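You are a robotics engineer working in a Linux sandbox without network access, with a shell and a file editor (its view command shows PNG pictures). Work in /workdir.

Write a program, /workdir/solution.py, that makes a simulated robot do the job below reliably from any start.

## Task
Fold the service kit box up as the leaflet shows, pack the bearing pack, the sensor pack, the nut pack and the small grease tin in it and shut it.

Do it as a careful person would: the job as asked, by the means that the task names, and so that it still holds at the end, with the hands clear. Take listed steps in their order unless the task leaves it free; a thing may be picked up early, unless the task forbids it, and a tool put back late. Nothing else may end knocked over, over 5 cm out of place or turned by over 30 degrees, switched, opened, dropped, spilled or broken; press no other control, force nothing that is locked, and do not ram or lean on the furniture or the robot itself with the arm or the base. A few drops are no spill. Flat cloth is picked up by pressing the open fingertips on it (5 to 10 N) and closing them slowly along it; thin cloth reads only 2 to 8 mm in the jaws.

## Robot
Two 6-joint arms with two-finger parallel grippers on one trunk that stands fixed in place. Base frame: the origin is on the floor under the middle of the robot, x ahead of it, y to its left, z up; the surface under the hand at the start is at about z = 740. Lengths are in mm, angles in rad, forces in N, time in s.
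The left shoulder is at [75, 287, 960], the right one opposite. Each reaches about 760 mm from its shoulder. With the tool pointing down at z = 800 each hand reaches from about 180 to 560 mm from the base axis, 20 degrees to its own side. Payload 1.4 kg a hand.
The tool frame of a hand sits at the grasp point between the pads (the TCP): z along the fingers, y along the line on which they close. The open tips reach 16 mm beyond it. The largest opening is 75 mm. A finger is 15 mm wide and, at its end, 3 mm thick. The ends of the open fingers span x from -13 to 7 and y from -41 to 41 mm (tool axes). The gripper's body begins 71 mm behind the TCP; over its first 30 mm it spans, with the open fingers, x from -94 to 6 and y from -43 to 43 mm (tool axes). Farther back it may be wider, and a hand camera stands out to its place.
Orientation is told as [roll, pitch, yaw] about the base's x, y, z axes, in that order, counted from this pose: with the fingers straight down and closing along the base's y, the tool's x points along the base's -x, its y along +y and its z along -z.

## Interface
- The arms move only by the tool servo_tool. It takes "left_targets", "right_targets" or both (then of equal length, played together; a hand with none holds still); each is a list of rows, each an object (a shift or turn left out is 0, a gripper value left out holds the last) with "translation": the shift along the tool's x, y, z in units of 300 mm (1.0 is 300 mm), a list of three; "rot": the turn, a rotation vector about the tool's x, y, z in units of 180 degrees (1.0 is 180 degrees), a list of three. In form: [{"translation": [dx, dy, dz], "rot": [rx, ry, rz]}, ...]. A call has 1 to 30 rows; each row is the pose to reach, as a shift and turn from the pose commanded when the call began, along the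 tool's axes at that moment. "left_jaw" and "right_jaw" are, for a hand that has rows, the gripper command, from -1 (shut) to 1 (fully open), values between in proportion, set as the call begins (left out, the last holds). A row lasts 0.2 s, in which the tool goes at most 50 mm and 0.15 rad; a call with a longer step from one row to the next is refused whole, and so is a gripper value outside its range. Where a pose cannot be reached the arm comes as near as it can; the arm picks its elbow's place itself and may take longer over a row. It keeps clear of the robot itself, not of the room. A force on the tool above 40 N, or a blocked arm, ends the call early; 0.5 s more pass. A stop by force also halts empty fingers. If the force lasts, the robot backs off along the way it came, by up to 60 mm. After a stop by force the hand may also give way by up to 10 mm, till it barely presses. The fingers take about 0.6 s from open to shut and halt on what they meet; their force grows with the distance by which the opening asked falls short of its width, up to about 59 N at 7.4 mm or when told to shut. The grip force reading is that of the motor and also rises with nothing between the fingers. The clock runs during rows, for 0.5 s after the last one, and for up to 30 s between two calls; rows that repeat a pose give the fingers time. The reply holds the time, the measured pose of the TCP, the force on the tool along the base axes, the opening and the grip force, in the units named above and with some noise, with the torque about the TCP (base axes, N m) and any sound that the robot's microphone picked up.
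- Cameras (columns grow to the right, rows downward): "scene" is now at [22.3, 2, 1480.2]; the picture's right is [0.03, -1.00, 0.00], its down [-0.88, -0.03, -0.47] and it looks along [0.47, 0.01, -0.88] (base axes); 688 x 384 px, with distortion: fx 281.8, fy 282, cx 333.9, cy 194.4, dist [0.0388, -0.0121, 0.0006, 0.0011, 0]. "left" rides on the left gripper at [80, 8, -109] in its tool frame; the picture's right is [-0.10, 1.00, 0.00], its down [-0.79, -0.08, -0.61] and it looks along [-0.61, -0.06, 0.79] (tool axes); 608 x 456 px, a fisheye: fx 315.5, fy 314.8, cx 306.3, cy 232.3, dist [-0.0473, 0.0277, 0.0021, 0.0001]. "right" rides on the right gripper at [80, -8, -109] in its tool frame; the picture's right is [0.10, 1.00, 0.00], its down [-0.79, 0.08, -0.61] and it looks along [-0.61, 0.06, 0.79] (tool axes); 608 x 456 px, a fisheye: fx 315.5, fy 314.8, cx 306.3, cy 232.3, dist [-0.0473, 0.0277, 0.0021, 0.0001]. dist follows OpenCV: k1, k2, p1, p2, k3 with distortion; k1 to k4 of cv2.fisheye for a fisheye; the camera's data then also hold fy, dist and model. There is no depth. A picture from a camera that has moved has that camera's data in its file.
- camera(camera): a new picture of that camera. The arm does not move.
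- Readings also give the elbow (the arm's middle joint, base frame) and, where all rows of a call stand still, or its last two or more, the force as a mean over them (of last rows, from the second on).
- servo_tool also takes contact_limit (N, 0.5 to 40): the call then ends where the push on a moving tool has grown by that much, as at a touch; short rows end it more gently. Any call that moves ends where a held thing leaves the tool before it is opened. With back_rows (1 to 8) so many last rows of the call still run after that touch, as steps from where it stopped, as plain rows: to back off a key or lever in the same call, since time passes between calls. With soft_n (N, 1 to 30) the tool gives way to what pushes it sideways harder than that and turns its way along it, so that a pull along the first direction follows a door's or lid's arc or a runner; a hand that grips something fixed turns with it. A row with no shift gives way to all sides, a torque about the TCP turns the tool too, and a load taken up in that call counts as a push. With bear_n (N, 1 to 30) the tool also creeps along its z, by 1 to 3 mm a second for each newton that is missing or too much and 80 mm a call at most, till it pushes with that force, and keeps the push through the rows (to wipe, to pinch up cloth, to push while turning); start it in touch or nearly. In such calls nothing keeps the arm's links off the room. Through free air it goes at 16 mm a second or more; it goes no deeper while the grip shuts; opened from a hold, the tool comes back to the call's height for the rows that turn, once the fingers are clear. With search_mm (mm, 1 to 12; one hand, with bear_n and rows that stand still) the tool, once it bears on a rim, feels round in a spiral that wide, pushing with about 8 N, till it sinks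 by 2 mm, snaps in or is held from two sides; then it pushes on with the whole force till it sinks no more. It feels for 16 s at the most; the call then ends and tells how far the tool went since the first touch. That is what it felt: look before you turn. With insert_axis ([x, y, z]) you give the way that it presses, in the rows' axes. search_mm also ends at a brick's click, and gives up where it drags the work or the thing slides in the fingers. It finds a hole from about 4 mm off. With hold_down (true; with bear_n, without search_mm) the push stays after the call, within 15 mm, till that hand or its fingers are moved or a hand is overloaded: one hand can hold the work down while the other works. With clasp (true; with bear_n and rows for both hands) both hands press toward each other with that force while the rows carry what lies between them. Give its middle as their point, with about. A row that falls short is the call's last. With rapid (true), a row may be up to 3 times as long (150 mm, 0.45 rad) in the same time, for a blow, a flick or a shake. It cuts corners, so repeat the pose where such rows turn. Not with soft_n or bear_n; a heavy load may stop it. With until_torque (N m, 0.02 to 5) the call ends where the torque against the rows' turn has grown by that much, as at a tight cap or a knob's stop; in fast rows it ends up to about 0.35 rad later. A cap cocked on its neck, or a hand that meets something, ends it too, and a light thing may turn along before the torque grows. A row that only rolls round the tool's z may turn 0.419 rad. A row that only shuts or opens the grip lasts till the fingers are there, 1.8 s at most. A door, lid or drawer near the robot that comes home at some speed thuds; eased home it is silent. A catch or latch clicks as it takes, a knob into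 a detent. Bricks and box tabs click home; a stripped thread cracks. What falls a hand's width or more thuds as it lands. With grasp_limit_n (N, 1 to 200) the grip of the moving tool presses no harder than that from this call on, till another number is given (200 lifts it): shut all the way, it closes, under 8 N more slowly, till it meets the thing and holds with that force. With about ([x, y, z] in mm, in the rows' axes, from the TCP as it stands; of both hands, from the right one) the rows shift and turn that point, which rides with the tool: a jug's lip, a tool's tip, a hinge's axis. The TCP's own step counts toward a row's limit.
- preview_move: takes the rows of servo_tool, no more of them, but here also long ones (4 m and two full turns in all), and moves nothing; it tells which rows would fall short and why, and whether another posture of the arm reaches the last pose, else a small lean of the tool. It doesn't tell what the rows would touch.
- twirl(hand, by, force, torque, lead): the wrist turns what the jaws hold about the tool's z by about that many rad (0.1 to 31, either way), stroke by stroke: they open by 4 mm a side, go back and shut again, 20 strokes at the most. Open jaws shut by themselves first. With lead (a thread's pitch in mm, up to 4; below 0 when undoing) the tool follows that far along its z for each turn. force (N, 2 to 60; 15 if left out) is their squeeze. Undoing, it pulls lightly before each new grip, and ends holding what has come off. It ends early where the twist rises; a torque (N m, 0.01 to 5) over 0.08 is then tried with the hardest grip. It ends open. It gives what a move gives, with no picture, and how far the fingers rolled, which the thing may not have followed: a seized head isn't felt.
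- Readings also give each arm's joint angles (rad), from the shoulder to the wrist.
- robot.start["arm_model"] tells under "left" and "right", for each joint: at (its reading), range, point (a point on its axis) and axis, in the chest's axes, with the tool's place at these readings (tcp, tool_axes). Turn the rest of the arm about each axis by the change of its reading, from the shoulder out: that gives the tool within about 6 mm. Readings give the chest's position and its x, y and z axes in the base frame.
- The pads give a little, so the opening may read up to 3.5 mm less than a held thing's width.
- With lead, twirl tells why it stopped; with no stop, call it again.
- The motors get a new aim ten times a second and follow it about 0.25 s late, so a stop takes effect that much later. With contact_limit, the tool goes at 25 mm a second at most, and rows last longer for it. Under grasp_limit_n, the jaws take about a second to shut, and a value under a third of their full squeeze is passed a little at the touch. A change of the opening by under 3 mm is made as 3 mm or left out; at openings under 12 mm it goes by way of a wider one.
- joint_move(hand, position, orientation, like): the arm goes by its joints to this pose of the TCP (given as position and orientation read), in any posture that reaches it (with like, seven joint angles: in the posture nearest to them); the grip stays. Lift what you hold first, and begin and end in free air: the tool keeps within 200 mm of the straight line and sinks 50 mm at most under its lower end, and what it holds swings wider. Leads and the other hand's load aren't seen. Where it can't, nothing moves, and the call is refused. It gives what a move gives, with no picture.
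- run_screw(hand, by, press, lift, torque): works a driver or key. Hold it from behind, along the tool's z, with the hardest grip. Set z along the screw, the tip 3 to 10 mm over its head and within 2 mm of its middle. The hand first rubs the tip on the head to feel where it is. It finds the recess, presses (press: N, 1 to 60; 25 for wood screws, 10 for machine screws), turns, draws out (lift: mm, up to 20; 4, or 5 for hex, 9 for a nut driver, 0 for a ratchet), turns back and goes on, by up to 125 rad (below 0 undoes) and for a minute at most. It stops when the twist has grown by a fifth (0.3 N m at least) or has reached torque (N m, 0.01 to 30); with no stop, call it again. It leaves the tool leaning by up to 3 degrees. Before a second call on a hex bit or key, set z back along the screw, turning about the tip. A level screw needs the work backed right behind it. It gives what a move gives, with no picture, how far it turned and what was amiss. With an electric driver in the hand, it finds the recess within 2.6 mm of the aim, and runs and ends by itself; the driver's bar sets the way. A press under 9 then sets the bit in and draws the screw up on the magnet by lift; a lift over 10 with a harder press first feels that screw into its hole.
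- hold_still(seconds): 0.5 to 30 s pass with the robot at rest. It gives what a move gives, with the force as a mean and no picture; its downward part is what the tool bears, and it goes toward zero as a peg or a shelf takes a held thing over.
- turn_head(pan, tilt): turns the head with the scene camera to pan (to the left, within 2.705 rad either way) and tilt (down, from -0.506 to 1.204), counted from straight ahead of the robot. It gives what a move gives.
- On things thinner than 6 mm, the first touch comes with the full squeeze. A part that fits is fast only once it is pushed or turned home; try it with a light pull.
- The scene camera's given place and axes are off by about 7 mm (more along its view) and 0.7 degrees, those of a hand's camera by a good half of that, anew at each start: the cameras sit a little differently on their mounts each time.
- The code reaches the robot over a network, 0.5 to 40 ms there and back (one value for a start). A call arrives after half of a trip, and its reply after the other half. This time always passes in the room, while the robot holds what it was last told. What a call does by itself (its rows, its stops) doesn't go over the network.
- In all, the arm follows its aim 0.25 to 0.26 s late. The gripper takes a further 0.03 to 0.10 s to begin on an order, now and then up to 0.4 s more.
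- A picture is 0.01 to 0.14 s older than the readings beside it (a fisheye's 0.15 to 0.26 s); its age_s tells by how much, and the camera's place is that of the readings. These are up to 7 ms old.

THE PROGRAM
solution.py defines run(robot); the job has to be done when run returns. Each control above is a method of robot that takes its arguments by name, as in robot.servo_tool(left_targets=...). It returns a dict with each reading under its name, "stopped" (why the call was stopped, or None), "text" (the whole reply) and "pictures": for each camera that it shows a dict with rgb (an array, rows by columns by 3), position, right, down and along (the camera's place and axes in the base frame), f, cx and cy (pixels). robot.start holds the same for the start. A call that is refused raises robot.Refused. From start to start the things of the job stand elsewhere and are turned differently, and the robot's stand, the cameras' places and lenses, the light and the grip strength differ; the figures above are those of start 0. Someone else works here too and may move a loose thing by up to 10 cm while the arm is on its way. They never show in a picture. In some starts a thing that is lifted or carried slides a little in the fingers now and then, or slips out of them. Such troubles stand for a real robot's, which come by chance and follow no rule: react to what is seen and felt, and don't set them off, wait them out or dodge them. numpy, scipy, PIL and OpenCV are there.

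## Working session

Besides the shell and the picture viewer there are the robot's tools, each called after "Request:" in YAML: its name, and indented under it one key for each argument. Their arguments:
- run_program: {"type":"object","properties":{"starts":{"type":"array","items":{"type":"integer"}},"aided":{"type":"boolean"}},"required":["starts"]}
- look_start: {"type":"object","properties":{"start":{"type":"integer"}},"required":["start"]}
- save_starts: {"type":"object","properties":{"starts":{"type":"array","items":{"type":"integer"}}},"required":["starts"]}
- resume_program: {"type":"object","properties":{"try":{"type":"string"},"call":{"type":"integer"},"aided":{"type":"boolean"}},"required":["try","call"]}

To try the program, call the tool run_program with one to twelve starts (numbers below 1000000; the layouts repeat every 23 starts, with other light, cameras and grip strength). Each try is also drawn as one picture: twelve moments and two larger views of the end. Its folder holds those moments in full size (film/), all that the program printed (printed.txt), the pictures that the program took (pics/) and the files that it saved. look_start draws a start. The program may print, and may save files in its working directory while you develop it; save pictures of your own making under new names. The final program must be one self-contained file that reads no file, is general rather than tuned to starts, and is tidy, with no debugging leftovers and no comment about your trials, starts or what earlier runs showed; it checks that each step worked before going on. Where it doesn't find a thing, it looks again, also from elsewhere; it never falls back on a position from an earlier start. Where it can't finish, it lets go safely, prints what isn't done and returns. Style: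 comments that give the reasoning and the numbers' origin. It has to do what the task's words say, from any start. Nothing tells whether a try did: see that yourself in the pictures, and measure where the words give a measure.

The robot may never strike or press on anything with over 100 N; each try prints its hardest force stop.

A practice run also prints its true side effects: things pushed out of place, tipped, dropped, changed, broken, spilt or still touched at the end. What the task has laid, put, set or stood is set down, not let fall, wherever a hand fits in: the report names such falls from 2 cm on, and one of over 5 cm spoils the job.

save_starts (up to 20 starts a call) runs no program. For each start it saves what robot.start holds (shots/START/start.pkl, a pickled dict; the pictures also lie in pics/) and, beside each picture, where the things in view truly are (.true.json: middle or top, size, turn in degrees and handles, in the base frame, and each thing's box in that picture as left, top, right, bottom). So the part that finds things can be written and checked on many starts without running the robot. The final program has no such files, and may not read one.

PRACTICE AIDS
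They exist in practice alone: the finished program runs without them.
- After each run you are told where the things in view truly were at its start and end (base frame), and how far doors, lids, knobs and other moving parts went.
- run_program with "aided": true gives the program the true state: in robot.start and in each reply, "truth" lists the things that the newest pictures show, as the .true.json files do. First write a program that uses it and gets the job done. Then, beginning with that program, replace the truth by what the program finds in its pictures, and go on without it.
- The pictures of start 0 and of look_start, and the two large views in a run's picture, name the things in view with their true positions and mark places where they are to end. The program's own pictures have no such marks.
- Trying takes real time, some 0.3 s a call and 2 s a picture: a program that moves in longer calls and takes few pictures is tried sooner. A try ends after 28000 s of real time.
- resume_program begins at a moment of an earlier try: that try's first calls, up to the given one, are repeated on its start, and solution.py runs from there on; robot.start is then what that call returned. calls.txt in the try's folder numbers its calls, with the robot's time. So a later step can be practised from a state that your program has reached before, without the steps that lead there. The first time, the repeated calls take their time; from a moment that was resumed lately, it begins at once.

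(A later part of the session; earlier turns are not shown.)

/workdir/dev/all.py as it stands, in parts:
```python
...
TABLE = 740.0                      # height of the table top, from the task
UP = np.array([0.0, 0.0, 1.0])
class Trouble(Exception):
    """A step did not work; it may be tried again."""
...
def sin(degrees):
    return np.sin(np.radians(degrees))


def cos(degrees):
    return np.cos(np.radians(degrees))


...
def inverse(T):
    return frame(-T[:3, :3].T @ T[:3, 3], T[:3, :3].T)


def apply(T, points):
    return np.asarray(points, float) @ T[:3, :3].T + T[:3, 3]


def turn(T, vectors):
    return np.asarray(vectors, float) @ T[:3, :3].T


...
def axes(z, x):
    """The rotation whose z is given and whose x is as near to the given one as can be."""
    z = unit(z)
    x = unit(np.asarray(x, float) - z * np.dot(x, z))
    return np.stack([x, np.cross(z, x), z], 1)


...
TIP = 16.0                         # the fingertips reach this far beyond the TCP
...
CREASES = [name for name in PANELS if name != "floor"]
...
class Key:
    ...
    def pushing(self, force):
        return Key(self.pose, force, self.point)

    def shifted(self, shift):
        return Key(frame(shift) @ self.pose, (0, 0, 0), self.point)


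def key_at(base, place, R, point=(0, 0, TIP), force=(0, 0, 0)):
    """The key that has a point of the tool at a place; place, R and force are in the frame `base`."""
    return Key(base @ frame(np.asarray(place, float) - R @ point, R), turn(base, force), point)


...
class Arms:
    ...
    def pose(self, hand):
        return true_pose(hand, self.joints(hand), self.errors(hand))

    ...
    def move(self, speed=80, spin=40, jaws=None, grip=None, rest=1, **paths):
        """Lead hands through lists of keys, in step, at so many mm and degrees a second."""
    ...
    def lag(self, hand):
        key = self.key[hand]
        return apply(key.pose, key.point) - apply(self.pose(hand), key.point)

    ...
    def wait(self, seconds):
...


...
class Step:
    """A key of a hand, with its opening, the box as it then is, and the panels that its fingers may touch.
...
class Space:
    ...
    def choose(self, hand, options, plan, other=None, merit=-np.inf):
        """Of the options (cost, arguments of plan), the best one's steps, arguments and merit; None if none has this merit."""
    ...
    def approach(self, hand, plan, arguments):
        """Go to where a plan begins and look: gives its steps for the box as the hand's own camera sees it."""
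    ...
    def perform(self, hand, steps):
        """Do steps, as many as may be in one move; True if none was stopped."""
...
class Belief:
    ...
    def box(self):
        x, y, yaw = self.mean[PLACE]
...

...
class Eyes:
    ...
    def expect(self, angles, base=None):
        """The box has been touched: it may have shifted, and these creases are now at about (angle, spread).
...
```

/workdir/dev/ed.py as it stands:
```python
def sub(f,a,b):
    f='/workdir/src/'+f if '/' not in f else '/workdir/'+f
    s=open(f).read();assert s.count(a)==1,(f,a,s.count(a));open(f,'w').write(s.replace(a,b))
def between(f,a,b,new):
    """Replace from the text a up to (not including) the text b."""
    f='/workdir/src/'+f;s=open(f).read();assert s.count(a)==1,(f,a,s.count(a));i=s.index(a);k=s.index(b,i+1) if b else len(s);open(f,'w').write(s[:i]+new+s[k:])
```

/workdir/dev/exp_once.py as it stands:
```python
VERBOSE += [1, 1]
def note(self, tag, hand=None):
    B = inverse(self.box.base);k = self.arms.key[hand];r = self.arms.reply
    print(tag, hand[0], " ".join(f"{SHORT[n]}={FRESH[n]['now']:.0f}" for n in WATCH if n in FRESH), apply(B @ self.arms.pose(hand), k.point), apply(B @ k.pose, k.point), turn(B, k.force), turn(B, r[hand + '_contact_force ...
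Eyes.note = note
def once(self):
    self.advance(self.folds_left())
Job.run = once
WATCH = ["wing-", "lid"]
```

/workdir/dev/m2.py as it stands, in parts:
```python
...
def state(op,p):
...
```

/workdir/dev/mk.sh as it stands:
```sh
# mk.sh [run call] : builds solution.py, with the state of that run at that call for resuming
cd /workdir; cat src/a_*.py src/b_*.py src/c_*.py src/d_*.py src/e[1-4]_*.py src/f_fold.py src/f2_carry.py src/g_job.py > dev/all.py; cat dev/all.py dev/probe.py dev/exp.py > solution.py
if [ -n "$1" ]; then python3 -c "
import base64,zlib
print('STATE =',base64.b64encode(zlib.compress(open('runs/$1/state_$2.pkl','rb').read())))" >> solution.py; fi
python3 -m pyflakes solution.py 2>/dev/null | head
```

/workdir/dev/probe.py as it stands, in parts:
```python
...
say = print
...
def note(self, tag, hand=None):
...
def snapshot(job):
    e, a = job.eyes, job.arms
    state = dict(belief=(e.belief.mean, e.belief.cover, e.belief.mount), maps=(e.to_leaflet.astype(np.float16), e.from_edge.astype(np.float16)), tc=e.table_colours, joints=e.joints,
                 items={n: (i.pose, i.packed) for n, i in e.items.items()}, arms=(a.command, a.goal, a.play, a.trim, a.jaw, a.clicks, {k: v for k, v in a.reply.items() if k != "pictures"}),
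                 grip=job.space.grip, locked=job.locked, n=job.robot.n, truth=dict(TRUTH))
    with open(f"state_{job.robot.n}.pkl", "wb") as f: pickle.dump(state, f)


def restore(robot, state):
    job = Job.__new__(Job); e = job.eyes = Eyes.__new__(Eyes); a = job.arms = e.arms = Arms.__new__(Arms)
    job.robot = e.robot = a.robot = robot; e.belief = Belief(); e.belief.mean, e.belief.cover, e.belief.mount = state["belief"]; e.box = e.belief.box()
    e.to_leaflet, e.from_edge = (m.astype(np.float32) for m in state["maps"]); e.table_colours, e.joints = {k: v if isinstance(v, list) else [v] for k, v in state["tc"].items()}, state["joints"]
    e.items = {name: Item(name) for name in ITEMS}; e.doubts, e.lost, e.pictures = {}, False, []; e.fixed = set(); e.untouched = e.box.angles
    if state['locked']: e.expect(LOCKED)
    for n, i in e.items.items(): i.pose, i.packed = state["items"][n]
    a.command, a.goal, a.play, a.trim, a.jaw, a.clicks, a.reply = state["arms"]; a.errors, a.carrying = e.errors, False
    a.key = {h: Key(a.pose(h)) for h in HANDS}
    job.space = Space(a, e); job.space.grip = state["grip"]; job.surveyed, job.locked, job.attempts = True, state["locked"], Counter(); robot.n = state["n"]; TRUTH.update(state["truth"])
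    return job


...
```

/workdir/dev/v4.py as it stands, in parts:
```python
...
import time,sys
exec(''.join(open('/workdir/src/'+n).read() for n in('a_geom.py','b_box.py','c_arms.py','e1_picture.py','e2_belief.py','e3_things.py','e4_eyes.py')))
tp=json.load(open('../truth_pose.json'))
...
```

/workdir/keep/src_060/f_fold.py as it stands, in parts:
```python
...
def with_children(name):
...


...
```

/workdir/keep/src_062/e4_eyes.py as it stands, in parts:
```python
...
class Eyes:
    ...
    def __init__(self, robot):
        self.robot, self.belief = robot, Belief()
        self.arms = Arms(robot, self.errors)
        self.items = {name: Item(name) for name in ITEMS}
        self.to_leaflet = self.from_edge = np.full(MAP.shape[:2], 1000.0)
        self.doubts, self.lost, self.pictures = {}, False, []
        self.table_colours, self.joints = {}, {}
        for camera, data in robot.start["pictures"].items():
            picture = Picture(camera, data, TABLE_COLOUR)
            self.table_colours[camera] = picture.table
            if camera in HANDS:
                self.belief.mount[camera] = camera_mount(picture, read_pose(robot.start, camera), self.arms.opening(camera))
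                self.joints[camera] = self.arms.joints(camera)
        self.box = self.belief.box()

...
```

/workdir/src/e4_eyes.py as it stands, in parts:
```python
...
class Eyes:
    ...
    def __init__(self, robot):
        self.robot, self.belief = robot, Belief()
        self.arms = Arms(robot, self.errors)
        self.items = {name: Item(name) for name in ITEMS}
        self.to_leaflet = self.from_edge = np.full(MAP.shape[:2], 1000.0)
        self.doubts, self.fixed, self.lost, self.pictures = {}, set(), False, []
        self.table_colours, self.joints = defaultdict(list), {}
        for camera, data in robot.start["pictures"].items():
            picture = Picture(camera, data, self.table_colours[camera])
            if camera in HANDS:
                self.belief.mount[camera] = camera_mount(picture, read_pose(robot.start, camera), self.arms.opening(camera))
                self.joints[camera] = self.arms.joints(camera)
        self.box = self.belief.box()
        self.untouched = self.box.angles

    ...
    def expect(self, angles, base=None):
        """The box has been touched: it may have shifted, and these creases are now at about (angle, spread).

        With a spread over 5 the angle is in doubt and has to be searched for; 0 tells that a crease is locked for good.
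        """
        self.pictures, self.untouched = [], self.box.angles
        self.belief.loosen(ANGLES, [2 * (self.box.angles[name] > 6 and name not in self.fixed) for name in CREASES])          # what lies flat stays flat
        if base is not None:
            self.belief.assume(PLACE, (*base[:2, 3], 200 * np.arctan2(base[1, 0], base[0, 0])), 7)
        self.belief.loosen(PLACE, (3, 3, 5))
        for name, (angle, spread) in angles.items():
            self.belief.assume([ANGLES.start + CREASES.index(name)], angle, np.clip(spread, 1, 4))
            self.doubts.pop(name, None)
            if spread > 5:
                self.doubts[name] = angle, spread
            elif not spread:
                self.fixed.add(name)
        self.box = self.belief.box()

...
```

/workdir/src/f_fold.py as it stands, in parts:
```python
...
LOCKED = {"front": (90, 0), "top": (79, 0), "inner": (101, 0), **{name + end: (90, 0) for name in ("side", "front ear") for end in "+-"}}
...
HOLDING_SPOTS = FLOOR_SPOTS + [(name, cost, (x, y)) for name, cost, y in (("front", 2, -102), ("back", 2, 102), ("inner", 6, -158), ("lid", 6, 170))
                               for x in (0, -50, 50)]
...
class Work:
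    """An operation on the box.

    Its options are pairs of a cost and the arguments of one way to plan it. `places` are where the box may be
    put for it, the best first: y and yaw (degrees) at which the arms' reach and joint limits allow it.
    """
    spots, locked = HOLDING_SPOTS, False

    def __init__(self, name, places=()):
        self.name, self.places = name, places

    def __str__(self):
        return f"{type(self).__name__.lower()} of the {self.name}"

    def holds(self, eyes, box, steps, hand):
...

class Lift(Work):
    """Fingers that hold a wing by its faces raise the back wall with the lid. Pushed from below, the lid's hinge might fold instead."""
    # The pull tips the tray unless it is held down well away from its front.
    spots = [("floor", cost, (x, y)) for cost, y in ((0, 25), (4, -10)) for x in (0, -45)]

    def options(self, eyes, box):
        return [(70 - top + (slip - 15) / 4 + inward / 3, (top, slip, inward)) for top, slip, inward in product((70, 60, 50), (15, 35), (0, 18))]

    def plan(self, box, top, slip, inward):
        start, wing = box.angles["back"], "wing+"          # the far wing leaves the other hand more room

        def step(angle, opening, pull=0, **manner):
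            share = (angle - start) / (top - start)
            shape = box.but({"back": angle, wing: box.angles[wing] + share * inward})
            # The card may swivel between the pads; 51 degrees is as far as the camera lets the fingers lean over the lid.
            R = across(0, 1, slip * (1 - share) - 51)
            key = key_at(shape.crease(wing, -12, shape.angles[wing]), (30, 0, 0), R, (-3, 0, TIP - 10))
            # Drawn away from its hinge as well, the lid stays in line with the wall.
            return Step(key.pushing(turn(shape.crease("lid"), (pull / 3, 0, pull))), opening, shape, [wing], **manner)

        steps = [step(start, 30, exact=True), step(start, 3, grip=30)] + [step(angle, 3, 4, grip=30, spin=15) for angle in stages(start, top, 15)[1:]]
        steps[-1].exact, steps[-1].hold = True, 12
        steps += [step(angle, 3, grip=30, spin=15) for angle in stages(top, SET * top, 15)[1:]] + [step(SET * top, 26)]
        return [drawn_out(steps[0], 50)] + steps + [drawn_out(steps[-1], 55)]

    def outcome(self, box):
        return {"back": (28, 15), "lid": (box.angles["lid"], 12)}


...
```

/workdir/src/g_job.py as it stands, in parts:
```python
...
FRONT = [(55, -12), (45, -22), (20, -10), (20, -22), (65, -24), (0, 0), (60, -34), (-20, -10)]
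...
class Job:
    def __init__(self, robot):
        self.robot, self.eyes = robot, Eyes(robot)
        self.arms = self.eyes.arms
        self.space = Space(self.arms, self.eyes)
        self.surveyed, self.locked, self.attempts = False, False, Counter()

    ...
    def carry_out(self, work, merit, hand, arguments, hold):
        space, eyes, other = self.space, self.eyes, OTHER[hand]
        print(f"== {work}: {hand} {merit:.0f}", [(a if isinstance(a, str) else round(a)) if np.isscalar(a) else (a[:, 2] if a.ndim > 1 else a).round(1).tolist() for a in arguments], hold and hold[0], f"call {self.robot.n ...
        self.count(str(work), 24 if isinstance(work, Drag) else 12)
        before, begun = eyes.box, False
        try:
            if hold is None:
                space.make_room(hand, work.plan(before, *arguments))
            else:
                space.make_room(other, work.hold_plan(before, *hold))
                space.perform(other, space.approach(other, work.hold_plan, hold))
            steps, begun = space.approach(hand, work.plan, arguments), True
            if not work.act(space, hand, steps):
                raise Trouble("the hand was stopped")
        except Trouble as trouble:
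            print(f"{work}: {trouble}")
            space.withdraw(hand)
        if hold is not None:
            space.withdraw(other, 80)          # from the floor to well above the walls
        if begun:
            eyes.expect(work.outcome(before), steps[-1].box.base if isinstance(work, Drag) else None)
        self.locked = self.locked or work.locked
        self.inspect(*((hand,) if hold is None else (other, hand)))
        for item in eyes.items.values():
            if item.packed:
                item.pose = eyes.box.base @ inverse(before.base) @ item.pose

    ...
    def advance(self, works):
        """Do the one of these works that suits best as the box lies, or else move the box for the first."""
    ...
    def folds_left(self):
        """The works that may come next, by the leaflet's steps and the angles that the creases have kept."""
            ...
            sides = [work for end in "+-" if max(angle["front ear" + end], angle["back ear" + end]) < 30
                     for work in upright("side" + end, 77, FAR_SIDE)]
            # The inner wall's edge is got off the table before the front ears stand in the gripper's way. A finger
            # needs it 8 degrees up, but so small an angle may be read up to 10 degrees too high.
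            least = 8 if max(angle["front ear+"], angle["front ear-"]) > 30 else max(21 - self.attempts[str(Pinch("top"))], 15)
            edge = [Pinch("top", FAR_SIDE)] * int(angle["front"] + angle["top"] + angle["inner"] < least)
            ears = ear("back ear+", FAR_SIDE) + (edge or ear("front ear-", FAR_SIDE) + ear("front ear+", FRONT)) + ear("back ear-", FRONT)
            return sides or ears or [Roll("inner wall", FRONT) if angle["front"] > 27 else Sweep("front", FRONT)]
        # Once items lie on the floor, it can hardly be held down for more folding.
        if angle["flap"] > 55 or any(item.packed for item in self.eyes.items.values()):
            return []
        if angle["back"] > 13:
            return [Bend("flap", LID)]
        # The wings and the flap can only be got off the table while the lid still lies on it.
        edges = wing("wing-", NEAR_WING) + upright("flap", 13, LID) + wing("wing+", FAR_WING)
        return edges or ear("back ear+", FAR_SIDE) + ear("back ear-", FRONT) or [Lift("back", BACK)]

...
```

```bash
cd /workdir/dev && cat > _e.py <<'EOF'
from ed import *
sub('f_fold.py', 'spots, locked = HOLDING_SPOTS, False', 'spots = HOLDING_SPOTS\n    locked = seated = False        # what no picture shows: a work sets them when it has heard or felt it')
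sub('f_fold.py', '''class Lift(Work):
''', '''class Seat(Work):
    """The tabs click while the inner wall still stands 1.5 mm high: shut fingertips on its top press it home."""
    spots = None

    def options(self, eyes, box):
        # The fingertips' end is twice as wide as it is thick, and is safest lying across the wall.
        return [(abs(along) / 5 + abs(lean) + 8 * abs(cos(roll)), (along, lean, roll))
                for along in (0, -30, 30) for lean in (0, -12, 12) for roll in range(0, 360, 45)]

    def plan(self, box, along, lean, roll):
        key = key_at(box.base, (along, -71, 55.5), axes((sin(lean), 0, -cos(lean)), (cos(roll), sin(roll), 0)))
        touching, above = with_children("front") + ["front ear+", "front ear-"], Step(key.shifted(55 * UP), 0, box)
        presses = [Step(key.pushing(-press * UP), 0, box, touching, speed=25) for press in (10, 38, 0)]
        return [above, Step(key.shifted(6 * UP), 0, box, touching, exact=True)] + presses + [above]

    def act(self, space, hand, steps):
        arms = space.arms
        if not space.perform(hand, steps[:3]) or arms.lag(hand)[2] > 9:
            raise Trouble("the fingertips are not on the wall")
        # The creases give at some 25 N; the robot stops at 40.
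        for press in range(28, 52, 3):
            if not arms.move(rest=5, **{hand: steps[2].key.pushing(-press * UP)}) or arms.reply[hand + "_contact_force"][2] > 32:
                self.seated = apply(arms.pose(hand), (0, 0, TIP))[2] > TABLE + 20
                space.eyes.note(f"seat {press}", hand)  # DEV
                break
        return space.perform(hand, steps[-2:])

    def outcome(self, box):
        return {"top": (90, 0), "inner": (90, 0)} if self.seated else {}


class Lift(Work):
''')
sub('g_job.py', 'self.surveyed, self.locked, self.attempts = False, False, Counter()', 'self.surveyed = self.locked = self.seated = False\n        self.attempts = Counter()')
sub('g_job.py', 'self.locked = self.locked or work.locked', 'self.locked, self.seated = self.locked or work.locked, self.seated or work.seated')
sub('g_job.py', '''        # Once items lie on the floor''', '''        if not self.seated:
            return [Seat("inner wall", FRONT)]
        # Once items lie on the floor''')
sub('dev/probe.py', 'locked=job.locked,', 'locked=job.locked, seated=job.seated,')
sub('dev/probe.py', 'robot.n = state["n"];', 'robot.n = state["n"]; job.seated = state.get("seated", state["locked"]);')
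sub('dev/probe.py', "if state['locked']: e.expect(LOCKED)", "if state['locked']: e.expect(LOCKED)\n    if state.get('seated'): e.expect({'top': (90, 0), 'inner': (90, 0)})")
EOF
python3 _e.py; cd ..; cp dev/exp_once.py dev/exp.py; cat >> dev/exp.py <<'EOF'
WATCH=["top","inner"]
def once(self):
    self.seated = False
    self.advance(self.folds_left()); say(self.seated)
Job.run = once
EOF
sh dev/mk.sh 108_start72 424
```

```text
(no output)
```

Request:
resume_program:
  try: "108_start72"
  call: 424
  aided: true

```text
start 72: the program ran to its end; ended at 864 s after 19 calls; force stops 0; side effects: none; picture: runs/110_start72/film.png
truly, at the start (base frame, mm): service kit box middle [486.0, 263.0, 741.0], turned -24.0 degrees; bearing pack middle [651.0, -109.0, 749.0], turned 101.0 degrees; service kit box inside top [486.0, 265.0, 743.0], turned -24.0 degrees; sensor pack middle [559.0, -204.0, 749.0], turned 7.0 degrees; nut pack middle [579.0, -4.0, 749.0], turned 26.0 degrees; small grease tin middle [674.0, 45.0, 749.0], turned 93.0 degrees; service kit box left front ear middle [337.0, 218.0, 741.0], turned to -0.0 degrees (shut 90.0, open 0.0); service kit box inner wall middle [420.0, 118.0, 741.0], turned to -0.0 degrees (shut 90.0, open 0.0); service kit box wall top middle [432.0, 144.0, 741.0], turned to -0.0 degrees (shut 90.0, open 0.0); service kit box front wall middle [444.0, 170.0, 741.0], turned to -0.0 degrees (shut 90.0, open 0.0); service kit box left side middle [379.0, 311.0, 741.0], turned to 0.0 degrees (shut 90.0, open 0.0); service kit box right front ear middle [550.0, 122.0, 741.0], turned to -0.0 degrees (shut 90.0, open 0.0); service kit box left back ear middle [421.0, 404.0, 741.0], turned to 0.0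 degrees (shut 90.0, open 0.0); service kit box right side middle [593.0, 215.0, 741.0], turned to 0.0 degrees (shut 90.0, open 0.0); service kit box back wall middle [527.0, 357.0, 741.0], turned to -0.0 degrees (shut 90.0, open 0.0); service kit box right back ear middle [634.0, 308.0, 741.0], turned to 0.0 degrees (shut 90.0, open 0.0)
truly, at the end (base frame, mm): service kit box middle [445.0, 23.0, 742.0], turned -9.0 degrees; bearing pack middle [651.0, -109.0, 749.0], turned 101.0 degrees; service kit box inside top [445.0, 24.0, 743.0], turned -9.0 degrees; sensor pack middle [559.0, -204.0, 749.0], turned 7.0 degrees; nut pack middle [476.0, -215.0, 749.0], turned 0.0 degrees; small grease tin middle [400.0, -198.0, 749.0], turned 10.0 degrees; service kit box wall top middle [434.0, -50.0, 793.0], turned to 88.9 degrees (shut 90.0, open 0.0); service kit box left back ear middle [394.0, 106.0, 767.0], turned to 87.8 degrees (shut 90.0, open 0.0); service kit box back wall middle [461.0, 124.0, 742.0], turned to -0.0 degrees (shut 90.0, open 0.0); service kit box inner wall middle [434.0, -46.0, 768.0], turned to 90.3 degrees (shut 90.0, open 0.0); service kit box front wall middle [433.0, -53.0, 767.0], turned to 89.4 degrees (shut 90.0, open 0.0); service kit box lid middle [475.0, 220.0, 741.0], turned to 0.0 degrees (shut 90.0, open 0.0); service kit box left lid wing middle [371.0, 239.0, 742.0], turned to 0.1 degrees (shut 90.0, open 0.0); service kit box right back ear middle [519.0, 87.0, 767.0], turned to 87.4 degrees (shut 90.0, open 0.0); service kit box left side middle [354.0, 37.0, 767.0], turned to 89.2 degrees (shut 90.0, open 0.0); service kit box right side middle [536.0, 9.0, 767.0], turned to 89.2 degrees (shut 90.0, open 0.0)
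truly, parts that move: service kit box left front ear turns from 90 (shut) to 0 (open) degrees: -0 at the start, -0 to 89.6 on the way, 89.6 at the end; service kit box inner wall turns from 90 (shut) to 0 (open) degrees: -0 at the start, -0 to 100.8 on the way, 90.3 at the end; service kit box wall top turns from 90 (shut) to 0 (open) degrees: -0 at the start, -0 to 90.3 on the way, 88.9 at the end; service kit box front wall turns from 90 (shut) to 0 (open) degrees: -0 at the start, -0 to 89.6 on the way, 89.4 at the end; service kit box left side turns from 90 (shut) to 0 (open) degrees: 0 at the start, 0 to 89.2 on the way, 89.2 at the end; service kit box right front ear turns from 90 (shut) to 0 (open) degrees: -0 at the start, -0 to -0 on the way, -0 at the end; service kit box left back ear turns from 90 (shut) to 0 (open) degrees: 0 at the start, 0 to 87.8 on the way, 87.8 at the end; service kit box right side turns from 90 (shut) to 0 (open) degrees: 0 at the start, 0 to 89.2 on the way, 89.2 at the end
True
DONE
end call 443 864s real 26s cpu 1s
```

```bash
cd /workdir && cut -c1-200 runs/110*/log.txt; grep -A40 "^== shut" runs/108_start75/log.txt | cut -c1-200; tail -12 runs/108_start75/calls.txt | cut -c1-150
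```

```text
-- advance call 424 837s real 0s box [445.3  20.2  -8.9]
== seat of the inner wall: right 45 [0, 0, 270] None call 424
step 0 r t=78 i=101 [ -1.9 -70.3 107. ] [  0.  -71.  110.5] [0. 0. 0.] [-0.4 -0.2  1.2] 0.0
exact r t=78 i=101 [ -0.  -70.7 110.6] [  0.  -71.  110.5] [0. 0. 0.] [-1.  -1.5 -1. ] 0.0
step 1 r t=78 i=101 [ -1.  -70.7  58.6] [  0.  -71.   61.5] [0. 0. 0.] [-0.2  0.6 -0.1] 0.0
exact r t=78 i=101 [ -1.5 -71.5  58.2] [  0.  -71.   61.5] [0. 0. 0.] [ 0.8 -0.1 -0.2] 0.0
step 2 r t=78 i=101 [ -2.3 -70.7  53.5] [  0.  -71.   55.5] [  0.   0. -10.] [-0.9  0.8 11.4] 0.0
seat 37 r t=90 i=90 [ -6.7 -71.8  41.1] [  0.  -71.   55.5] [  0.   0. -37.] [ 0.2  1.7 32.5] 0.0
step 0 r t=89 i=90 [ -1.5 -70.7  54.7] [  0.  -71.   55.5] [0. 0. 0.] [2.6 2.3 3. ] 0.0
step 1 r t=89 i=90 [  0.2 -69.3 112.8] [  0.  -71.  110.5] [0. 0. 0.] [-1.3 -0.9  0. ] 0.0
exact r t=89 i=90 [ -0.7 -71.2 110.1] [  0.  -71.  110.5] [0. 0. 0.] [0.4 1.5 0.5] 0.0
== shut of the lid: left 38 [1, 0] 0 call 719
  #106 r 1421s 100/104 d[ 0.3 -0.3 -0.2] e[-2 2 0] be+=82(90)
  #107 r 1422s 85/86 d[ 0.7 -1.5 -0. ] e[-2 2 0] be+=82(90)
in 1447s call 784 l=68 fl=106 be+=90 | r [ -0.7 -62.3  72. ] want [ -0.  -61.9  73.9] F [ 1.2 -1.9  0.7] w 0.0 38.0
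in 1454s call 791 l=75 fl=103 be+=90 | r [  0.2 -64.5  62.7] want [ -0.  -63.2  64.2] F [-2.2 -1.8  1.6] w 0.0 38.2
in 1460s call 798 l=82 fl=97 be+=89 | r [ -0.1 -65.1  56.4] want [  0.  -64.8  57.4] F [ 0.1 -1.   0.6] w 0.0 37.9
  #108 r 1466s 119/119 d[-0.8  1.2  0. ] e[-2 1 0] fl=91?(90) be+=82(89)
  #109 r 1468s 114/114 d[ 0.4  0.1 -0.2] e[-2 1 0] fl=91?(90) be+=82(89)
  #110 r 1482s 88/88 d[-0.4  0.2  0. ] e[-1 1 0] l=89?(93) be+=82(89)
  #111 l 1482s 111/112 d[-0.  -0.4  0.1] e[-1 1 0] l=92(93)
811 1472.2 s servo_tool
812 1473.7 s servo_tool
813 1474.6 s servo_tool
814 1475.5 s servo_tool
815 1476.4 s servo_tool
816 1478.9 s servo_tool
817 1479.6 s servo_tool
818 1481.5 s servo_tool
819 1481.5 s camera
820 1481.8 s camera
821 1485.6 s servo_tool
822 1488.5 s servo_tool
```

```bash
cd /workdir && cat > dev/exp.py <<'EOF'
_plain = Job.run
def experiment(self):
    s, a, e = self.space, self.arms, self.eyes
    self.seated = False
    _plain(self)
    def show(tag):
        r = a.reply; B = inverse(e.box.base)
        say(tag, {n: TRUTH[n]["now"] for n in ("top", "back", "lid", "flap") if n in FRESH}, turn(B, r["right_contact_force"]), apply(B @ a.pose("right"), (0, 0, TIP)), r.get("heard"))
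    def plan(box, R):
        key = key_at(box.base, (0, -57, 54), R)
        return [Step(key.shifted(50 * UP), 0, box), Step(key.shifted(8 * UP), 0, box, CREASES, exact=True), Step(key.pushing((0, 0, -5)), 0, box, CREASES)]
    options = [(0, (axes((0, 0, -1), d),)) for d in ((0, 1, 0), (0, -1, 0), (1, 0, 0), (-1, 0, 0))]
    choice = s.choose("right", options, partial(plan, e.box)) or (None, options[3][1])
    steps = s.approach("right", plan, choice[1])
    for i in range(4):
        a.wait(30); a.move(right=a.key["right"]); show("wait")
    s.perform("right", steps); show("5")
    for f in (12, 20, 27):
        if not a.move(rest=10, right=steps[-1].key.pushing((0, 0, -f))): break
        show(f)
    a.move(right=steps[-1].key.pushing((0, 0, 0))); a.move(right=steps[0].key); show("off")
Job.run = experiment
EOF
sh dev/mk.sh 108_start75 719
```

```text
(no output)
```

Request:
resume_program:
  try: "108_start75"
  call: 719
  aided: true

```text
start 75: the program ran to its end; ended at 1672 s after 147 calls; force stops 1, the hardest at 40 N; side effects: none; picture: runs/111_start75/film.png
truly, at the start (base frame, mm): service kit box middle [352.0, 119.0, 741.0], turned -23.0 degrees; bearing pack middle [320.0, -295.0, 749.0], turned -26.0 degrees; service kit box inside top [353.0, 120.0, 743.0], turned -23.0 degrees; sensor pack middle [506.0, -277.0, 749.0], turned -168.0 degrees; nut pack middle [530.0, -92.0, 749.0], turned 151.0 degrees; small grease tin middle [407.0, -209.0, 749.0], turned -59.0 degrees; service kit box front wall middle [312.0, 24.0, 741.0], turned to -0.0 degrees (shut 90.0, open 0.0); service kit box left side middle [244.0, 165.0, 741.0], turned to 0.0 degrees (shut 90.0, open 0.0); service kit box wall top middle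 [301.0, -2.0, 741.0], turned to -0.0 degrees (shut 90.0, open 0.0); service kit box left front ear middle [204.0, 70.0, 741.0], turned to -0.0 degrees (shut 90.0, open 0.0); service kit box back wall middle [392.0, 213.0, 741.0], turned to -0.0 degrees (shut 90.0, open 0.0); service kit box inner wall middle [289.0, -28.0, 741.0], turned to -0.0 degrees (shut 90.0, open 0.0); service kit box right side middle [460.0, 73.0, 741.0], turned to 0.0 degrees (shut 90.0, open 0.0); service kit box left back ear middle [284.0, 258.0, 741.0], turned to 0.0 degrees (shut 90.0, open 0.0); service kit box right front ear middle [419.0, -22.0, 741.0], turned to -0.0 degrees (shut 90.0, open 0.0); service kit box right back ear middle [500.0, 166.0, 741.0], turned to 0.0 degrees (shut 90.0, open 0.0)
truly, at the end (base frame, mm): service kit box wall top middle [421.0, -44.0, 793.0], turned to 88.9 degrees (shut 90.0, open 0.0); service kit box inner wall middle [420.0, -40.0, 768.0], turned to 90.3 degrees (shut 90.0, open 0.0); service kit box front wall middle [422.0, -48.0, 767.0], turned to 89.4 degrees (shut 90.0, open 0.0); service kit box lid middle [407.0, 35.0, 789.0], turned to 94.9 degrees (shut 90.0, open 0.0); service kit box lid flap middle [420.0, -36.0, 765.0], turned to 84.8 degrees (shut 90.0, open 0.0); service kit box left front ear middle [360.0, -55.0, 767.0], turned to 89.6 degrees (shut 90.0, open 0.0); service kit box left lid wing middle [324.0, 18.0, 770.0], turned to 96.3 degrees (shut 90.0, open 0.0); service kit box right lid wing middle [492.0, 48.0, 770.0], turned to 92.8 degrees (shut 90.0, open 0.0); service kit box left side middle [318.0, 12.0, 767.0], turned to 89.7 degrees (shut 90.0, open 0.0); service kit box right side middle [498.0, 44.0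, 767.0], turned to 89.7 degrees (shut 90.0, open 0.0); service kit box back wall middle [394.0, 105.0, 767.0], turned to 87.7 degrees (shut 90.0, open 0.0); service kit box left back ear middle [333.0, 89.0, 767.0], turned to 89.5 degrees (shut 90.0, open 0.0); leaflet middle [716.0, 224.0, 873.0], turned -90.0 degrees
truly, parts that move: service kit box front wall turns from 90 (shut) to 0 (open) degrees: -0 at the start, -0.1 to 91.7 on the way, 89.4 at the end; service kit box left side turns from 90 (shut) to 0 (open) degrees: 0 at the start, 0 to 141.3 on the way, 89.7 at the end; service kit box wall top turns from 90 (shut) to 0 (open) degrees: -0 at the start, -0 to 89.9 on the way, 88.9 at the end; service kit box left front ear turns from 90 (shut) to 0 (open) degrees: -0 at the start, -10.7 to 149.6 on the way, 89.6 at the end; service kit box back wall turns from 90 (shut) to 0 (open) degrees: -0 at the start, -1.7 to 90.5 on the way, 87.7 at the end; service kit box inner wall turns from 90 (shut) to 0 (open) degrees: -0 at the start, -0 to 120.8 on the way, 90.3 at the end; service kit box right side turns from 90 (shut) to 0 (open) degrees: 0 at the start, 0 to 138.5 on the way, 89.7 at the end; service kit box left back ear turns from 90 (shut) to 0 (open) degrees: 0 at the start, -10.9 to 149.2 on the way, 89.5 at the end
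wait {'top': 89.0, 'lid': 92.6, 'flap': 87.1} [-0.4  0.6  0.4] [  2.  -55.1 104.7] None
wait {'top': 89.0, 'lid': 92.6, 'flap': 87.1} [ 0.9 -0.4  0.9] [  2.  -55.1 104.7] None
wait {'top': 89.0, 'lid': 92.6, 'flap': 87.1} [-0.  -0.2  0.5] [  2.  -55.1 104.7] None
wait {'top': 89.0, 'lid': 92.6, 'flap': 87.1} [0.4 0.  0.1] [  2.  -55.1 104.7] None
5 {'top': 88.9, 'lid': 94.9, 'flap': 84.9} [-1.2 -0.1  6.4] [ -2.2 -57.8  47.9] None
12 {'top': 88.9, 'lid': 94.9, 'flap': 84.8} [ 2.   0.8 12.9] [ -2.9 -57.2  46.4] None
20 {'top': 88.9, 'lid': 95.0, 'flap': 84.8} [-1.2  0.8 18.8] [ -3.3 -57.2  45. ] None
27 {'top': 88.9, 'lid': 95.0, 'flap': 84.8} [-0.2  0.4 26.3] [ -4.8 -58.4  42.6] None
off {'top': 88.9, 'lid': 94.9, 'flap': 84.8} [-0.  -0.7 -0.5] [ -0.9 -56.9 103.2] None
DONE
end call 866 1672s real 272s cpu 4s
```

```bash
cd /workdir && cat src/f2_carry.py; sed -n 1,60p src/e3_things.py
```

```text
# ---------------------------------------------------------------- carrying the items

LOWERING = 5                       # so many of put_plan's steps come after the item is over its place
OVER_WALLS = 80                    # 26 mm more than their height, for the arm's sag and an item that tilts in the fingers
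ITEM_GRIP = 12                     # N: several times an item's weight, and gentle on a carton
# Two rows of two in the box's frame, each good for any item laid lengthwise: the fingers find room between the rows
# and at the walls. Each item has its own first choice, and they are packed in this order, the far ones first.
SLOTS = {"nut pack": (39, 34), "bearing pack": (-39, 34), "small grease tin": (39, -22), "sensor pack": (-39, -22)}


def grasps(item):
    """Ways to hold an item by two opposite sides, with their cost: the key in the item's frame, the width between
    the pads, and the turn that the closing pads give to a pack that they meet askew."""
    ways = []
    for yaw in range(0, 360, 30 if item.round else 90):
        width = item.width if yaw % 180 == 0 else item.length
        # Leaning outward lengthens the reach; at 51 degrees the camera is just above the table.
        for lean in (0, -15, 15, -30, -44, -51) if width < 68 else ():
            R = rz(np.radians(yaw)) @ axes(-UP, (0, 1, 0)) @ ry(np.radians(lean))
            ahead = 7 * sin(abs(lean)) / cos(lean)
            for short in (0, 7, 16)[:1 if lean > -30 else 2 if item.round else 3]:
                tip = rz(np.radians(yaw))[:, 1] * np.sign(lean) * (ahead - short) + UP * (2 + 6 * sin(abs(lean)) + 4 * (lean < -50))
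                ways += [(abs(lean) / 3 + short + (width - item.width) + 2 * abs(skew), (key_at(np.eye(4), tip, R), width, frame(R=rz(np.radians(skew)))))
                         for skew in ((0, -16, 16) if width < item.length else (0,))]
    return ways


def pick_plan(box, pose, grasp, width, skew):
    key, wide = Key(pose @ skew @ grasp.pose), min(width + 24, 75)
    touching = ["table"] + [name for name in PANELS if box.lies_flat(name)]
    # Close to the trunk the hand comes in from ahead, or its wrist would meet the plate that the arms stand on.
    way = np.array([np.clip(300 - pose[0, 3], 0, 40) / 75, 0, 1])
    steps = [Step(key.shifted(shift), wide, box, touching, exact=not shift.any()) for shift in (75 * way, 22 * UP, 0 * UP)]
    return steps + [Step(key, width, box, touching, grip=ITEM_GRIP)]


def put_plan(box, pose, grasp, width, skew, goal):
    """Carry it low, and high only where a wall is to be crossed: what slips out should not fall far."""
    touching = ["table"] + [name for name in PANELS if box.lies_flat(name)]
    way = [blend(pose @ skew, goal, s) for s in np.linspace(0, 1, int(separation(pose, goal)[0] / 35) + 2)]
    near = box.gaps(np.array([(*T[:2, 3], TABLE + 35, 75) for T in way]))[~among(touching)].min(0, initial=1) < 0
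    over = np.where(np.convolve(near, (1, 1, 0))[1:-1] > 0, OVER_WALLS, ITEM_HEIGHT + 8)
    yielding = touching + ["back ear+", "back ear-"]

    def step(T, height, press=0, **manner):
        key = Key(raised(T @ grasp.pose, height), (0, 0, -press))
        return Step(key, width, box, touching if height > 10 else yielding, grip=ITEM_GRIP, **manner)

    steps = [step(T, height, speed=90, spin=45) for T, height in zip(way, over)]
    steps += [step(goal, 0.8 * over[-1], exact=True), step(goal, 6), step(goal, -1, 3, speed=20)]
    steps += [Step(step(goal, height).key, width + 9, box, yielding) for height in (0, 0.8 * over[-1] + 35)]
    return steps


def rakes(item, eyes, hand):
    """Options for drawing an item toward a shoulder: the tool's orientation, a way on which the item meets nothing,
    the item's half length along it, and by how much the fingertips reach beyond its far edge."""
    outward, room, options = unit((item.pose[:3, 3] - shoulder(hand)) * (1, 1, 0)), distance_to(footprint(eyes.box)), []
    for swerve in (0, -25, 25, -50, 50, -75, 75):
        way = -rz(np.radians(swerve)) @ outward
        slant = abs(way @ item.pose[:3, :2]) + 1e-6
        half = item.width / 2 if item.round else min(item.width / 2 / slant[0], item.length / 2 / slant[1])
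        later = frame(30 * way) @ item.pose
        rim = apply(later, item.rim(0))
        if min(on_map(image, rim).min() for image in (room, eyes.from_edge, eyes.to_leaflet)) > 3 and free_of(item, later, eyes.items.values(), 3):
            options += [(40 * (1 + way @ outward) + lean / 6 + cost, (axes(outward * sin(lean) - UP * cos(lean), UP) @ rz(np.radians(roll)), way, half, over))
                        for lean in (15, 30, 45, 55, 62, 68) for roll in range(0, 360, 45) for cost, over in ((0, 15), (15, 8), (60, -6))]
    return options


def rake_plan(box, pose, R, way, half, over):
    """Shut fingers lie on an item's far edge and draw it along. Where they only reach its top, they have to press
    harder to cling. The stroke is such that they would still be 18 mm from its near edge, where it tips, if it stayed."""
    stroke, press = min(over + 2 * half - 18, 45), 3 if over > 0 else 9
    height = np.clip(ITEM_HEIGHT + 2 - over * R[2, 2] / (R[:, 2] @ way - 1e-3), 10, ITEM_HEIGHT + 2)
    key = key_at(np.eye(4), pose[:3, 3] + height * UP - (half + over) * way, R)
    steps = [Step(key.shifted(z * UP), 0, box, exact=z < 20) for z in (70, 12)]
    # The table's friction is 0.6 of what presses on it.
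    steps += [Step(key.shifted(way * far).pushing(down * (0.6 * pull * way - UP)), 0, box, ["table"], speed=15)
              for far, down, pull in ((0, press, 0), (stroke, press, 1), (stroke, press, 0), (stroke, 0, 0))]
    return steps + [Step(key.shifted(way * stroke + 70 * UP), 0, box)]


def free_of(item, pose, others, margin):
    rim = np.column_stack([apply(pose, item.rim(0)), np.zeros(24)])
    return all(other.gaps(rim).min() > margin for other in others if other is not item and other.pose is not None)


def slots(item, eyes, cramped):
    """Places in the box, with their cost: the free slots; if need be, wherever else there is room, or on top of a pack."""
    def free(spots):
        goals = [(cost, eyes.box.base @ frame((*spot, CARD), rz(np.radians(yaw))))
                 for cost, spot in spots for yaw in (range(0, 360, 30) if item.round else (90, 270))]
        return [goal for goal in goals if free_of(item, goal[1], eyes.items.values(), 4)]

    goals = free((cost + 6 * (name != item.name), np.add(slot, shift)) for name, slot in SLOTS.items()
                 for cost, shift in ((0, (0, 0)), (12, (0, 5)), (12, (0, -5))))
    if cramped or not goals:
        goals += free((25, (x, y)) for x in np.linspace(-1, 1, 5) * (77 - item.length / 2) for y in (-28, -12, 6, 22, 38))
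        goals += [(50, raised(other.pose, ITEM_HEIGHT + 2) @ frame(R=rz(yaw))) for other in eyes.items.values()
                  for yaw in (0, np.pi) if other.packed and not other.round]
    return goals


def spare_places(item, eyes, room):
    """Places on the table within easy reach, with their cost; `room` maps the distance from where the box will be."""
    goals = []
    for spot in MAP[::5, ::5].reshape(-1, 2):
        reach = min(np.linalg.norm(spot - shoulder(hand)[:2]) for hand in HANDS)
        way = np.linalg.norm(spot - item.pose[:2, 3])
        if 230 < reach < 590 and 40 < way < 450 and min(on_map(image, [spot])[0] for image in (room, eyes.from_edge)) > 20:
            for yaw in np.radians((0, 90)):
                pose = on_table(*spot, yaw)
                rim = apply(pose, item.rim(0))
                margin = min(on_map(room, rim).min() + 15, on_map(eyes.from_edge, rim).min(), on_map(eyes.to_leaflet, rim).min() - 40)
                if margin > 15 and free_of(item, pose, eyes.items.values(), 25):
                    cost = way / 25 + max(reach - 480, 0) / 8 + max(35 - margin, 0) / 2
                    goals += [(cost, pose), (cost, pose @ frame(R=rz(np.pi)))]
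    return sorted(goals, key=lambda goal: goal[0])[:60]


# ---------------------------------------------------------------- the other things

# Width and length, measured in pictures; then the colour channel that stands out, how far the hue may be off, and
# the least brightness and score of a find. Labels, the leaflet and the floor make white the hardest to be sure of.
ITEMS = {"bearing pack": (40, 66, 2, 0.3, 110, 0.62), "sensor pack": (36, 70, 2, 0.17, 170, 0.78),
         "nut pack": (40, 56, 0, 0.4, 110, 0.62), "small grease tin": (43, 43, 0, 0.45, 110, 0.62)}
ITEM_HEIGHT = 18.0
LEAFLET_HEIGHT = 290.0

# A map of all that the arms can reach, in cells of 4 mm.
CELL, MAP_CORNER = 4.0, np.array([100.0, -700.0])
MAP = np.stack(np.mgrid[:225, :400], -1) * CELL + MAP_CORNER


def from_above(picture, image, height=0.0):
    return sample(image, picture.project(np.dstack([MAP, np.full(MAP.shape[:2], TABLE + height)])))


def on_map(image, points):
    cells = ((np.asarray(points)[..., :2] - MAP_CORNER) / CELL).clip(0, np.array(MAP.shape[:2]) - 1.01)
    return sample(image, cells[..., ::-1])


def footprint(box):
    cells = np.zeros(MAP.shape[:2], np.uint8)
    for name in PANELS:
        cv2.fillConvexPoly(cells, np.round((box.corners(name)[:, :2] - MAP_CORNER)[:, ::-1] / CELL).astype(np.int32), 1)
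    return cells


def distance_to(cells):
    return cv2.distanceTransform(1 - cells.astype(np.uint8), cv2.DIST_L2, 5).clip(0, 250) * CELL


def patches(cells):
    """The connected parts of a mask, the largest first."""
    count, labels = cv2.connectedComponents(cells.astype(np.uint8))
    return [labels == i for i in np.argsort(-np.bincount(labels.ravel())) if i][:20]


class Item:
    def __init__(self, name):
        self.name, self.pose, self.packed = name, None, False
        self.width, self.length, self.channel, self.tolerance, self.light, self.score = ITEMS[name]
        self.round = self.width == self.length

    def rim(self, grown):
        """Points round the top's outline, grown by so many mm."""
        half = np.array([self.width, self.length]) / 2
        if self.round:
            xy = np.array([(cos(a), sin(a)) for a in range(0, 360, 15)]) * (half + grown)
        else:
            xy = np.array([p for s in (1, -1) for t in np.linspace(-0.8, 0.8, 6)
                           for p in ((s * (half[0] + grown), t * half[1]), (t * half[0], s * (half[1] + grown)))])
        return np.column_stack([xy, np.full(len(xy), ITEM_HEIGHT)])

    def turned_like(self, other):
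        """Its pose, of all that look alike the one that is turned most like another."""
```

```bash
cd /workdir/dev && cat > _e.py <<'EOF'
from ed import *
sub('f2_carry.py', '''and they are packed in this order, the far ones first.
SLOTS = {"nut pack": (39, 34), "bearing pack": (-39, 34), "small grease tin": (39, -22), "sensor pack": (-39, -22)}''', '''and they are packed in the task's order, the far ones first.
SLOTS = {"bearing pack": (39, 34), "sensor pack": (39, -22), "nut pack": (-39, 34), "small grease tin": (-39, -22)}''')
EOF
python3 _e.py; cd ..; grep -B6 -A6 "^STOP" runs/108_start77/log.txt | cut -c1-330; echo; grep -B6 -A4 "not folded" runs/108_start77/log.txt | cut -c1-200; echo;  grep -B5 -A3 "arm's reach" runs/108_start79/log.txt | cut -c1-200; echo; grep -h -B2 -A2 LOST runs/108*/log.txt | cut -c1-170; grep -B3 -A6 "^STOP" runs/108_start7[45]/log.txt | cut -c18-250
```

```text
-- advance call 159 325s real 366s box [369.8  59.   35.4]
== pinch of the side+: left 24 [47, 1, -15, 38] None call 159
excess 2
held 364s call 176 s+=42 | l [87.3 54.4 -0.4] want [86.5 46.8  1.5] F [-0.   1.7 25.4] w 47.5 7.1
  #27 l 369s 47/47 d[ 0.1 -0.9  0.7] e[7 -5 0] s+=20?(20)
  #28 s 369s 96/97 e[7 -4 0] s+=20(20) w-=55?
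STOP  ["row 14 (row 14: the arm would meet the robot's body; short by 24.0 mm and 0.035 rad)"]
STOP  ["row 1 (row 1: the arm would meet the robot's body; short by 10.0 mm and 0.07 rad)"]
STOP  ["row 1 (row 1: the arm would meet the robot's body; short by 11.0 mm and 0.07 rad)"]
the left arm is stopped on its way
-- advance call 186 377s real 411s box [371.3  60.6  35.3]
== sweep of the side+: left 14 [47, [0.2, -0.4, -0.9]] (0, -35) call 186
  #29 r 390s 114/115 d[ 2.2 -1.2 -0.9] e[7 -4 0] w-=55?
  #30 l 404s 65/66 d[-0.9  0.1  0.5] e[7 -4 0] w-=55?
  #31 r 444s 83/86 d[-0.3  1.5 -0.1] e[8 -5 0] s+=83?(83) w-=0?

  #64 l 762s 60/65 d[-0.5  0.5 -0.2] e[6 -5 -0] w-=72(0)
-- advance call 388 781s real 842s box [405.1  -4.3  -0. ]
== twist of the front ear+: right 24 [150, 1, -12, 89] (0, 170) call 388
  #66 l 802s 158/163 d[2.7 0.8 0.1] e[6 -4 0] w-=72(0)
excess 0
  #67 r 814s 59/71 d[ 1.2 -0.5  0.1] e[6 -4 0] w-=13?(0)
twist of the front ear+: the box is not folded as it was
  #68 l 820s 169/177 d[-0.3  0.1 -0.4] e[6 -4 0] w-=-3(0)
-- advance call 403 820s real 890s box [404.3  -5.4   0.1]
== twist of the front ear+: right 21 [150, 1, -24, 89] (0, 170) call 403
held 872s call 419 s+=89 fe+=149 | r [ 66.4 -27.   22.9] want [ 67.1 -30.2  23.4] F [-1.2 -0.5  0. ] w 2.2 52.8

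  #76 s 1052s 72/72 e[1 1 0] fl=20(20)
-- advance call 545 1052s real 1141s box [444.7 -21.3  -8.8]
== drag of the box: left 45 ['side-', 0, -1, 0, 1] None call 545
-- advance call 561 1080s real 1170s box [444.2   0.7  -0. ]
== pinch of the wing+: left 32 [16, 1, 0, 38] None call 561
pinch of the wing+: a pose is out of the left arm's reach
  #80 l 1088s 49/49 d[7.6 2.1 0.5] e[-3 2 0] w+=1?(1)
  #81 s 1088s 113/113 e[-1 2 1] w+=2?(1)
  #82 l 1090s 73/73 d[0.6 0.7 0. ] e[-1 1 1] w+=3(1)

-- advance call 342 727s real 800s box [403.7  49.  -12.1]
== sweep of the front: right 38 [0, [0.1, 0.2, -1.0]] (0, 35) call 342
  #53 r 749s 6/57 LOST d[0. 0. 0.] e[-2 -1 -0]
  #55 l 789s 61/64 d[-0.5 -1.2  0.2] e[-1 1 0] f=53?(48) i=17?(19)
  #56 r 789s 49/49 d[-0.5  0.  -0.4] e[-1 0 0] f=50?(48) i=17?(19)
--
-- carry call 736 1514s real 1910s box [404.9  28.1   9.7]
== carry sensor pack: right z [ 0.   0.3 -1. ] [ 516.7 -200.2] -> [436.8  73.1 743. ] call 736
  #105 r 1519s 14/33 LOST d[0. 0. 0.] e[-0 0 -0]
grasp 1529s call 743  | r [  69.2 -243.5    2.4] want [  68.9 -243.4    3.6] F [ 0.9 -0.3  0.9] w 35.0 14.5
-- advance call 754 1545s real 1939s box [406.4  28.2   9.6]
--
-- carry call 713 1411s real 1690s box [411.4  -3.1  -1.1]
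== carry small grease tin: right z [ 0.  0. -1.] [ 518.  -183.6] -> [450.  -25.9 743. ] call 713
  #102 r 1418s 15/25 LOST d[0. 0. 0.] e[13 4 -0]
grasp 1427s call 720  | r [ 111.4 -176.5    1.8] want [ 111.  -176.9    2. ] F [ 0.  -0.2  2.2] w 42.1 8.5
-- carry call 731 1442s real 1719s box [412.2  -3.3  -1.2]
--
held 576s call 279 i=63 | r [ -57.8 -124.3    0.3] want [ -57.  -122.5    3.1] F [-1.  -1.  19.7] w 45.1 8.8
  #45 r 580s 23/29 d[ 0.2  0.8 -0.5] e[13 -14 0] i=26?(34) fe+=-16?(-1)
  #46 s 580s 8/74 LOST e[13 -14 0] i=26?(34) fe+=-16?(-1)
  #47 s 586s 91/112 e[12 -12 -0] i=53? fe+=8? w-=72(0)
  #48 r 590s 95/106 d[-0.9 -1.7 -0.7] e[12 -10 -0] i=50(34) fe+=-1?(-1)
--
-- carry call 235 533s real 628s box [428.9 214.4  10. ]
== carry nut pack: right z [ 0.  -0.3 -1. ] [ 497.1 -110.7] -> [ 360. -200.  740.] call 235
  #37 r 538s 6/25 LOST d[0. 0. 0.] e[6 -4 0] i=35(18)
grasp 548s call 242 f=0 i=18 | r [  15.6 -332.6    3. ] want [  16.5 -332.4    3.6] F [ 0.7 -0.3  2.2] w 39.4 11.9
== drag of the box: left 45 ['side-', 0, -1, 0, 1] None call 252
log.txt--- carry call 718 1443s real 1681s box [406.2  23.6   9.3]
log.txt-== carry small grease tin: right z [ 0.  0. -1.] [ 343.8 -275.1] -> [448.2   8.2 743. ] call 718
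log.txt-grasp 1457s call 725  | r [-110.7 -287.2    1.8] want [-109.6 -286.1    2. ] F [-1.3 -0.7  1.2] w 42.0 15.3
log.txt:STOP stopped in row 7 (right hand): the held thing left the tool; the commanded pose is now the measured one []
log.txt-small grease tin: it is not held
log.txt--- carry call 729 1464s real 1700s box [406.4  23.4   9.3]
log.txt-== carry small grease tin: right z [ 0.  0. -1.] [ 351.6 -272.2] -> [448.5   8.  743. ] call 729
log.txt-grasp 1477s call 737  | r [-102.8 -285.1    1.6] want [-102.4 -283.5    2. ] F [0.4 0.1 2. ] w 42.0 13.9
log.txt--- carry call 748 1493s real 1732s box [406.5  23.6   9.3]
log.txt-== carry sensor pack: right z [ 0.  0. -1.] [ 416.2 -221.8] -> [371.6  -4.5 743. ] call 748

log.txt--- advance call 119 222s real 248s box [409.1  73.   25.7]
log.txt-== pinch of the side-: left 25 [0, -1, 0, 28] None call 119
log.txt-excess 0
log.txt:STOP stopped in row 15 (left hand): the force on the tool passed its limit at 40 N (the readings are from after the stop); the commanded pose is now the measured one []
log.txt-pinch of the side-: the hand was stopped
log.txt-  #22 l 245s 37/37 d[-0.8 -1.9  0.2] e[-5 -0 -0] s-=17?(17)
log.txt-  #23 s 245s 69/71 e[-4 -1 -0] s-=16(17)
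log.txt--- advance call 137 245s real 270s box [410.   74.8  25.9]
log.txt-== sweep of the side-: left 26 [47, [0.0, 0.0, -1.0]] (-50, -158) call 137
log.txt-  #26 r 312s 96/104 d[-0.1 -0.1 -0. ] e[-4 -1 -0] s-=83?(84)
```

```bash
cd /workdir/dev && cat > _e.py <<'EOF'
from ed import *
sub('e4_eyes.py', '''        self.doubts, self.fixed, self.lost, self.pictures = {}, set(), False, []
''', '''        self.doubts, self.lost, self.pictures = {}, False, []
        self.fixed = {"wing+", "wing-", "flap"}          # creases that cannot have moved: nothing touches these before their turn
''')
sub('e4_eyes.py', '''            self.doubts.pop(name, None)
''', '''            self.doubts.pop(name, None)
            self.fixed.discard(name)
''')
EOF
python3 _e.py; cd ..; echo 'STOP_AT = None' > dev/exp.py; sh dev/mk.sh; grep -n "fixed" src/*.py | cut -c1-160
```

```text
src/e4_eyes.py:18:        self.fixed = {"wing+", "wing-", "flap"}          # creases that cannot have moved: nothing touches these before their turn
src/e4_eyes.py:134:        self.belief.loosen(ANGLES, [2 * (self.box.angles[name] > 6 and name not in self.fixed) for name in CREASES])          # what lies fla
src/e4_eyes.py:141:            self.fixed.discard(name)
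src/e4_eyes.py:145:                self.fixed.add(name)
src/e4_eyes.py:159:                       if name not in self.fixed and np.sum(panels == i) >= 8 and found[panels == i].mean() < 0.3]
src/e4_eyes.py:179:            loose = {name: (angle, 20) for name, angle in self.box.angles.items() if angle > 6 and name not in self.fixed}
```

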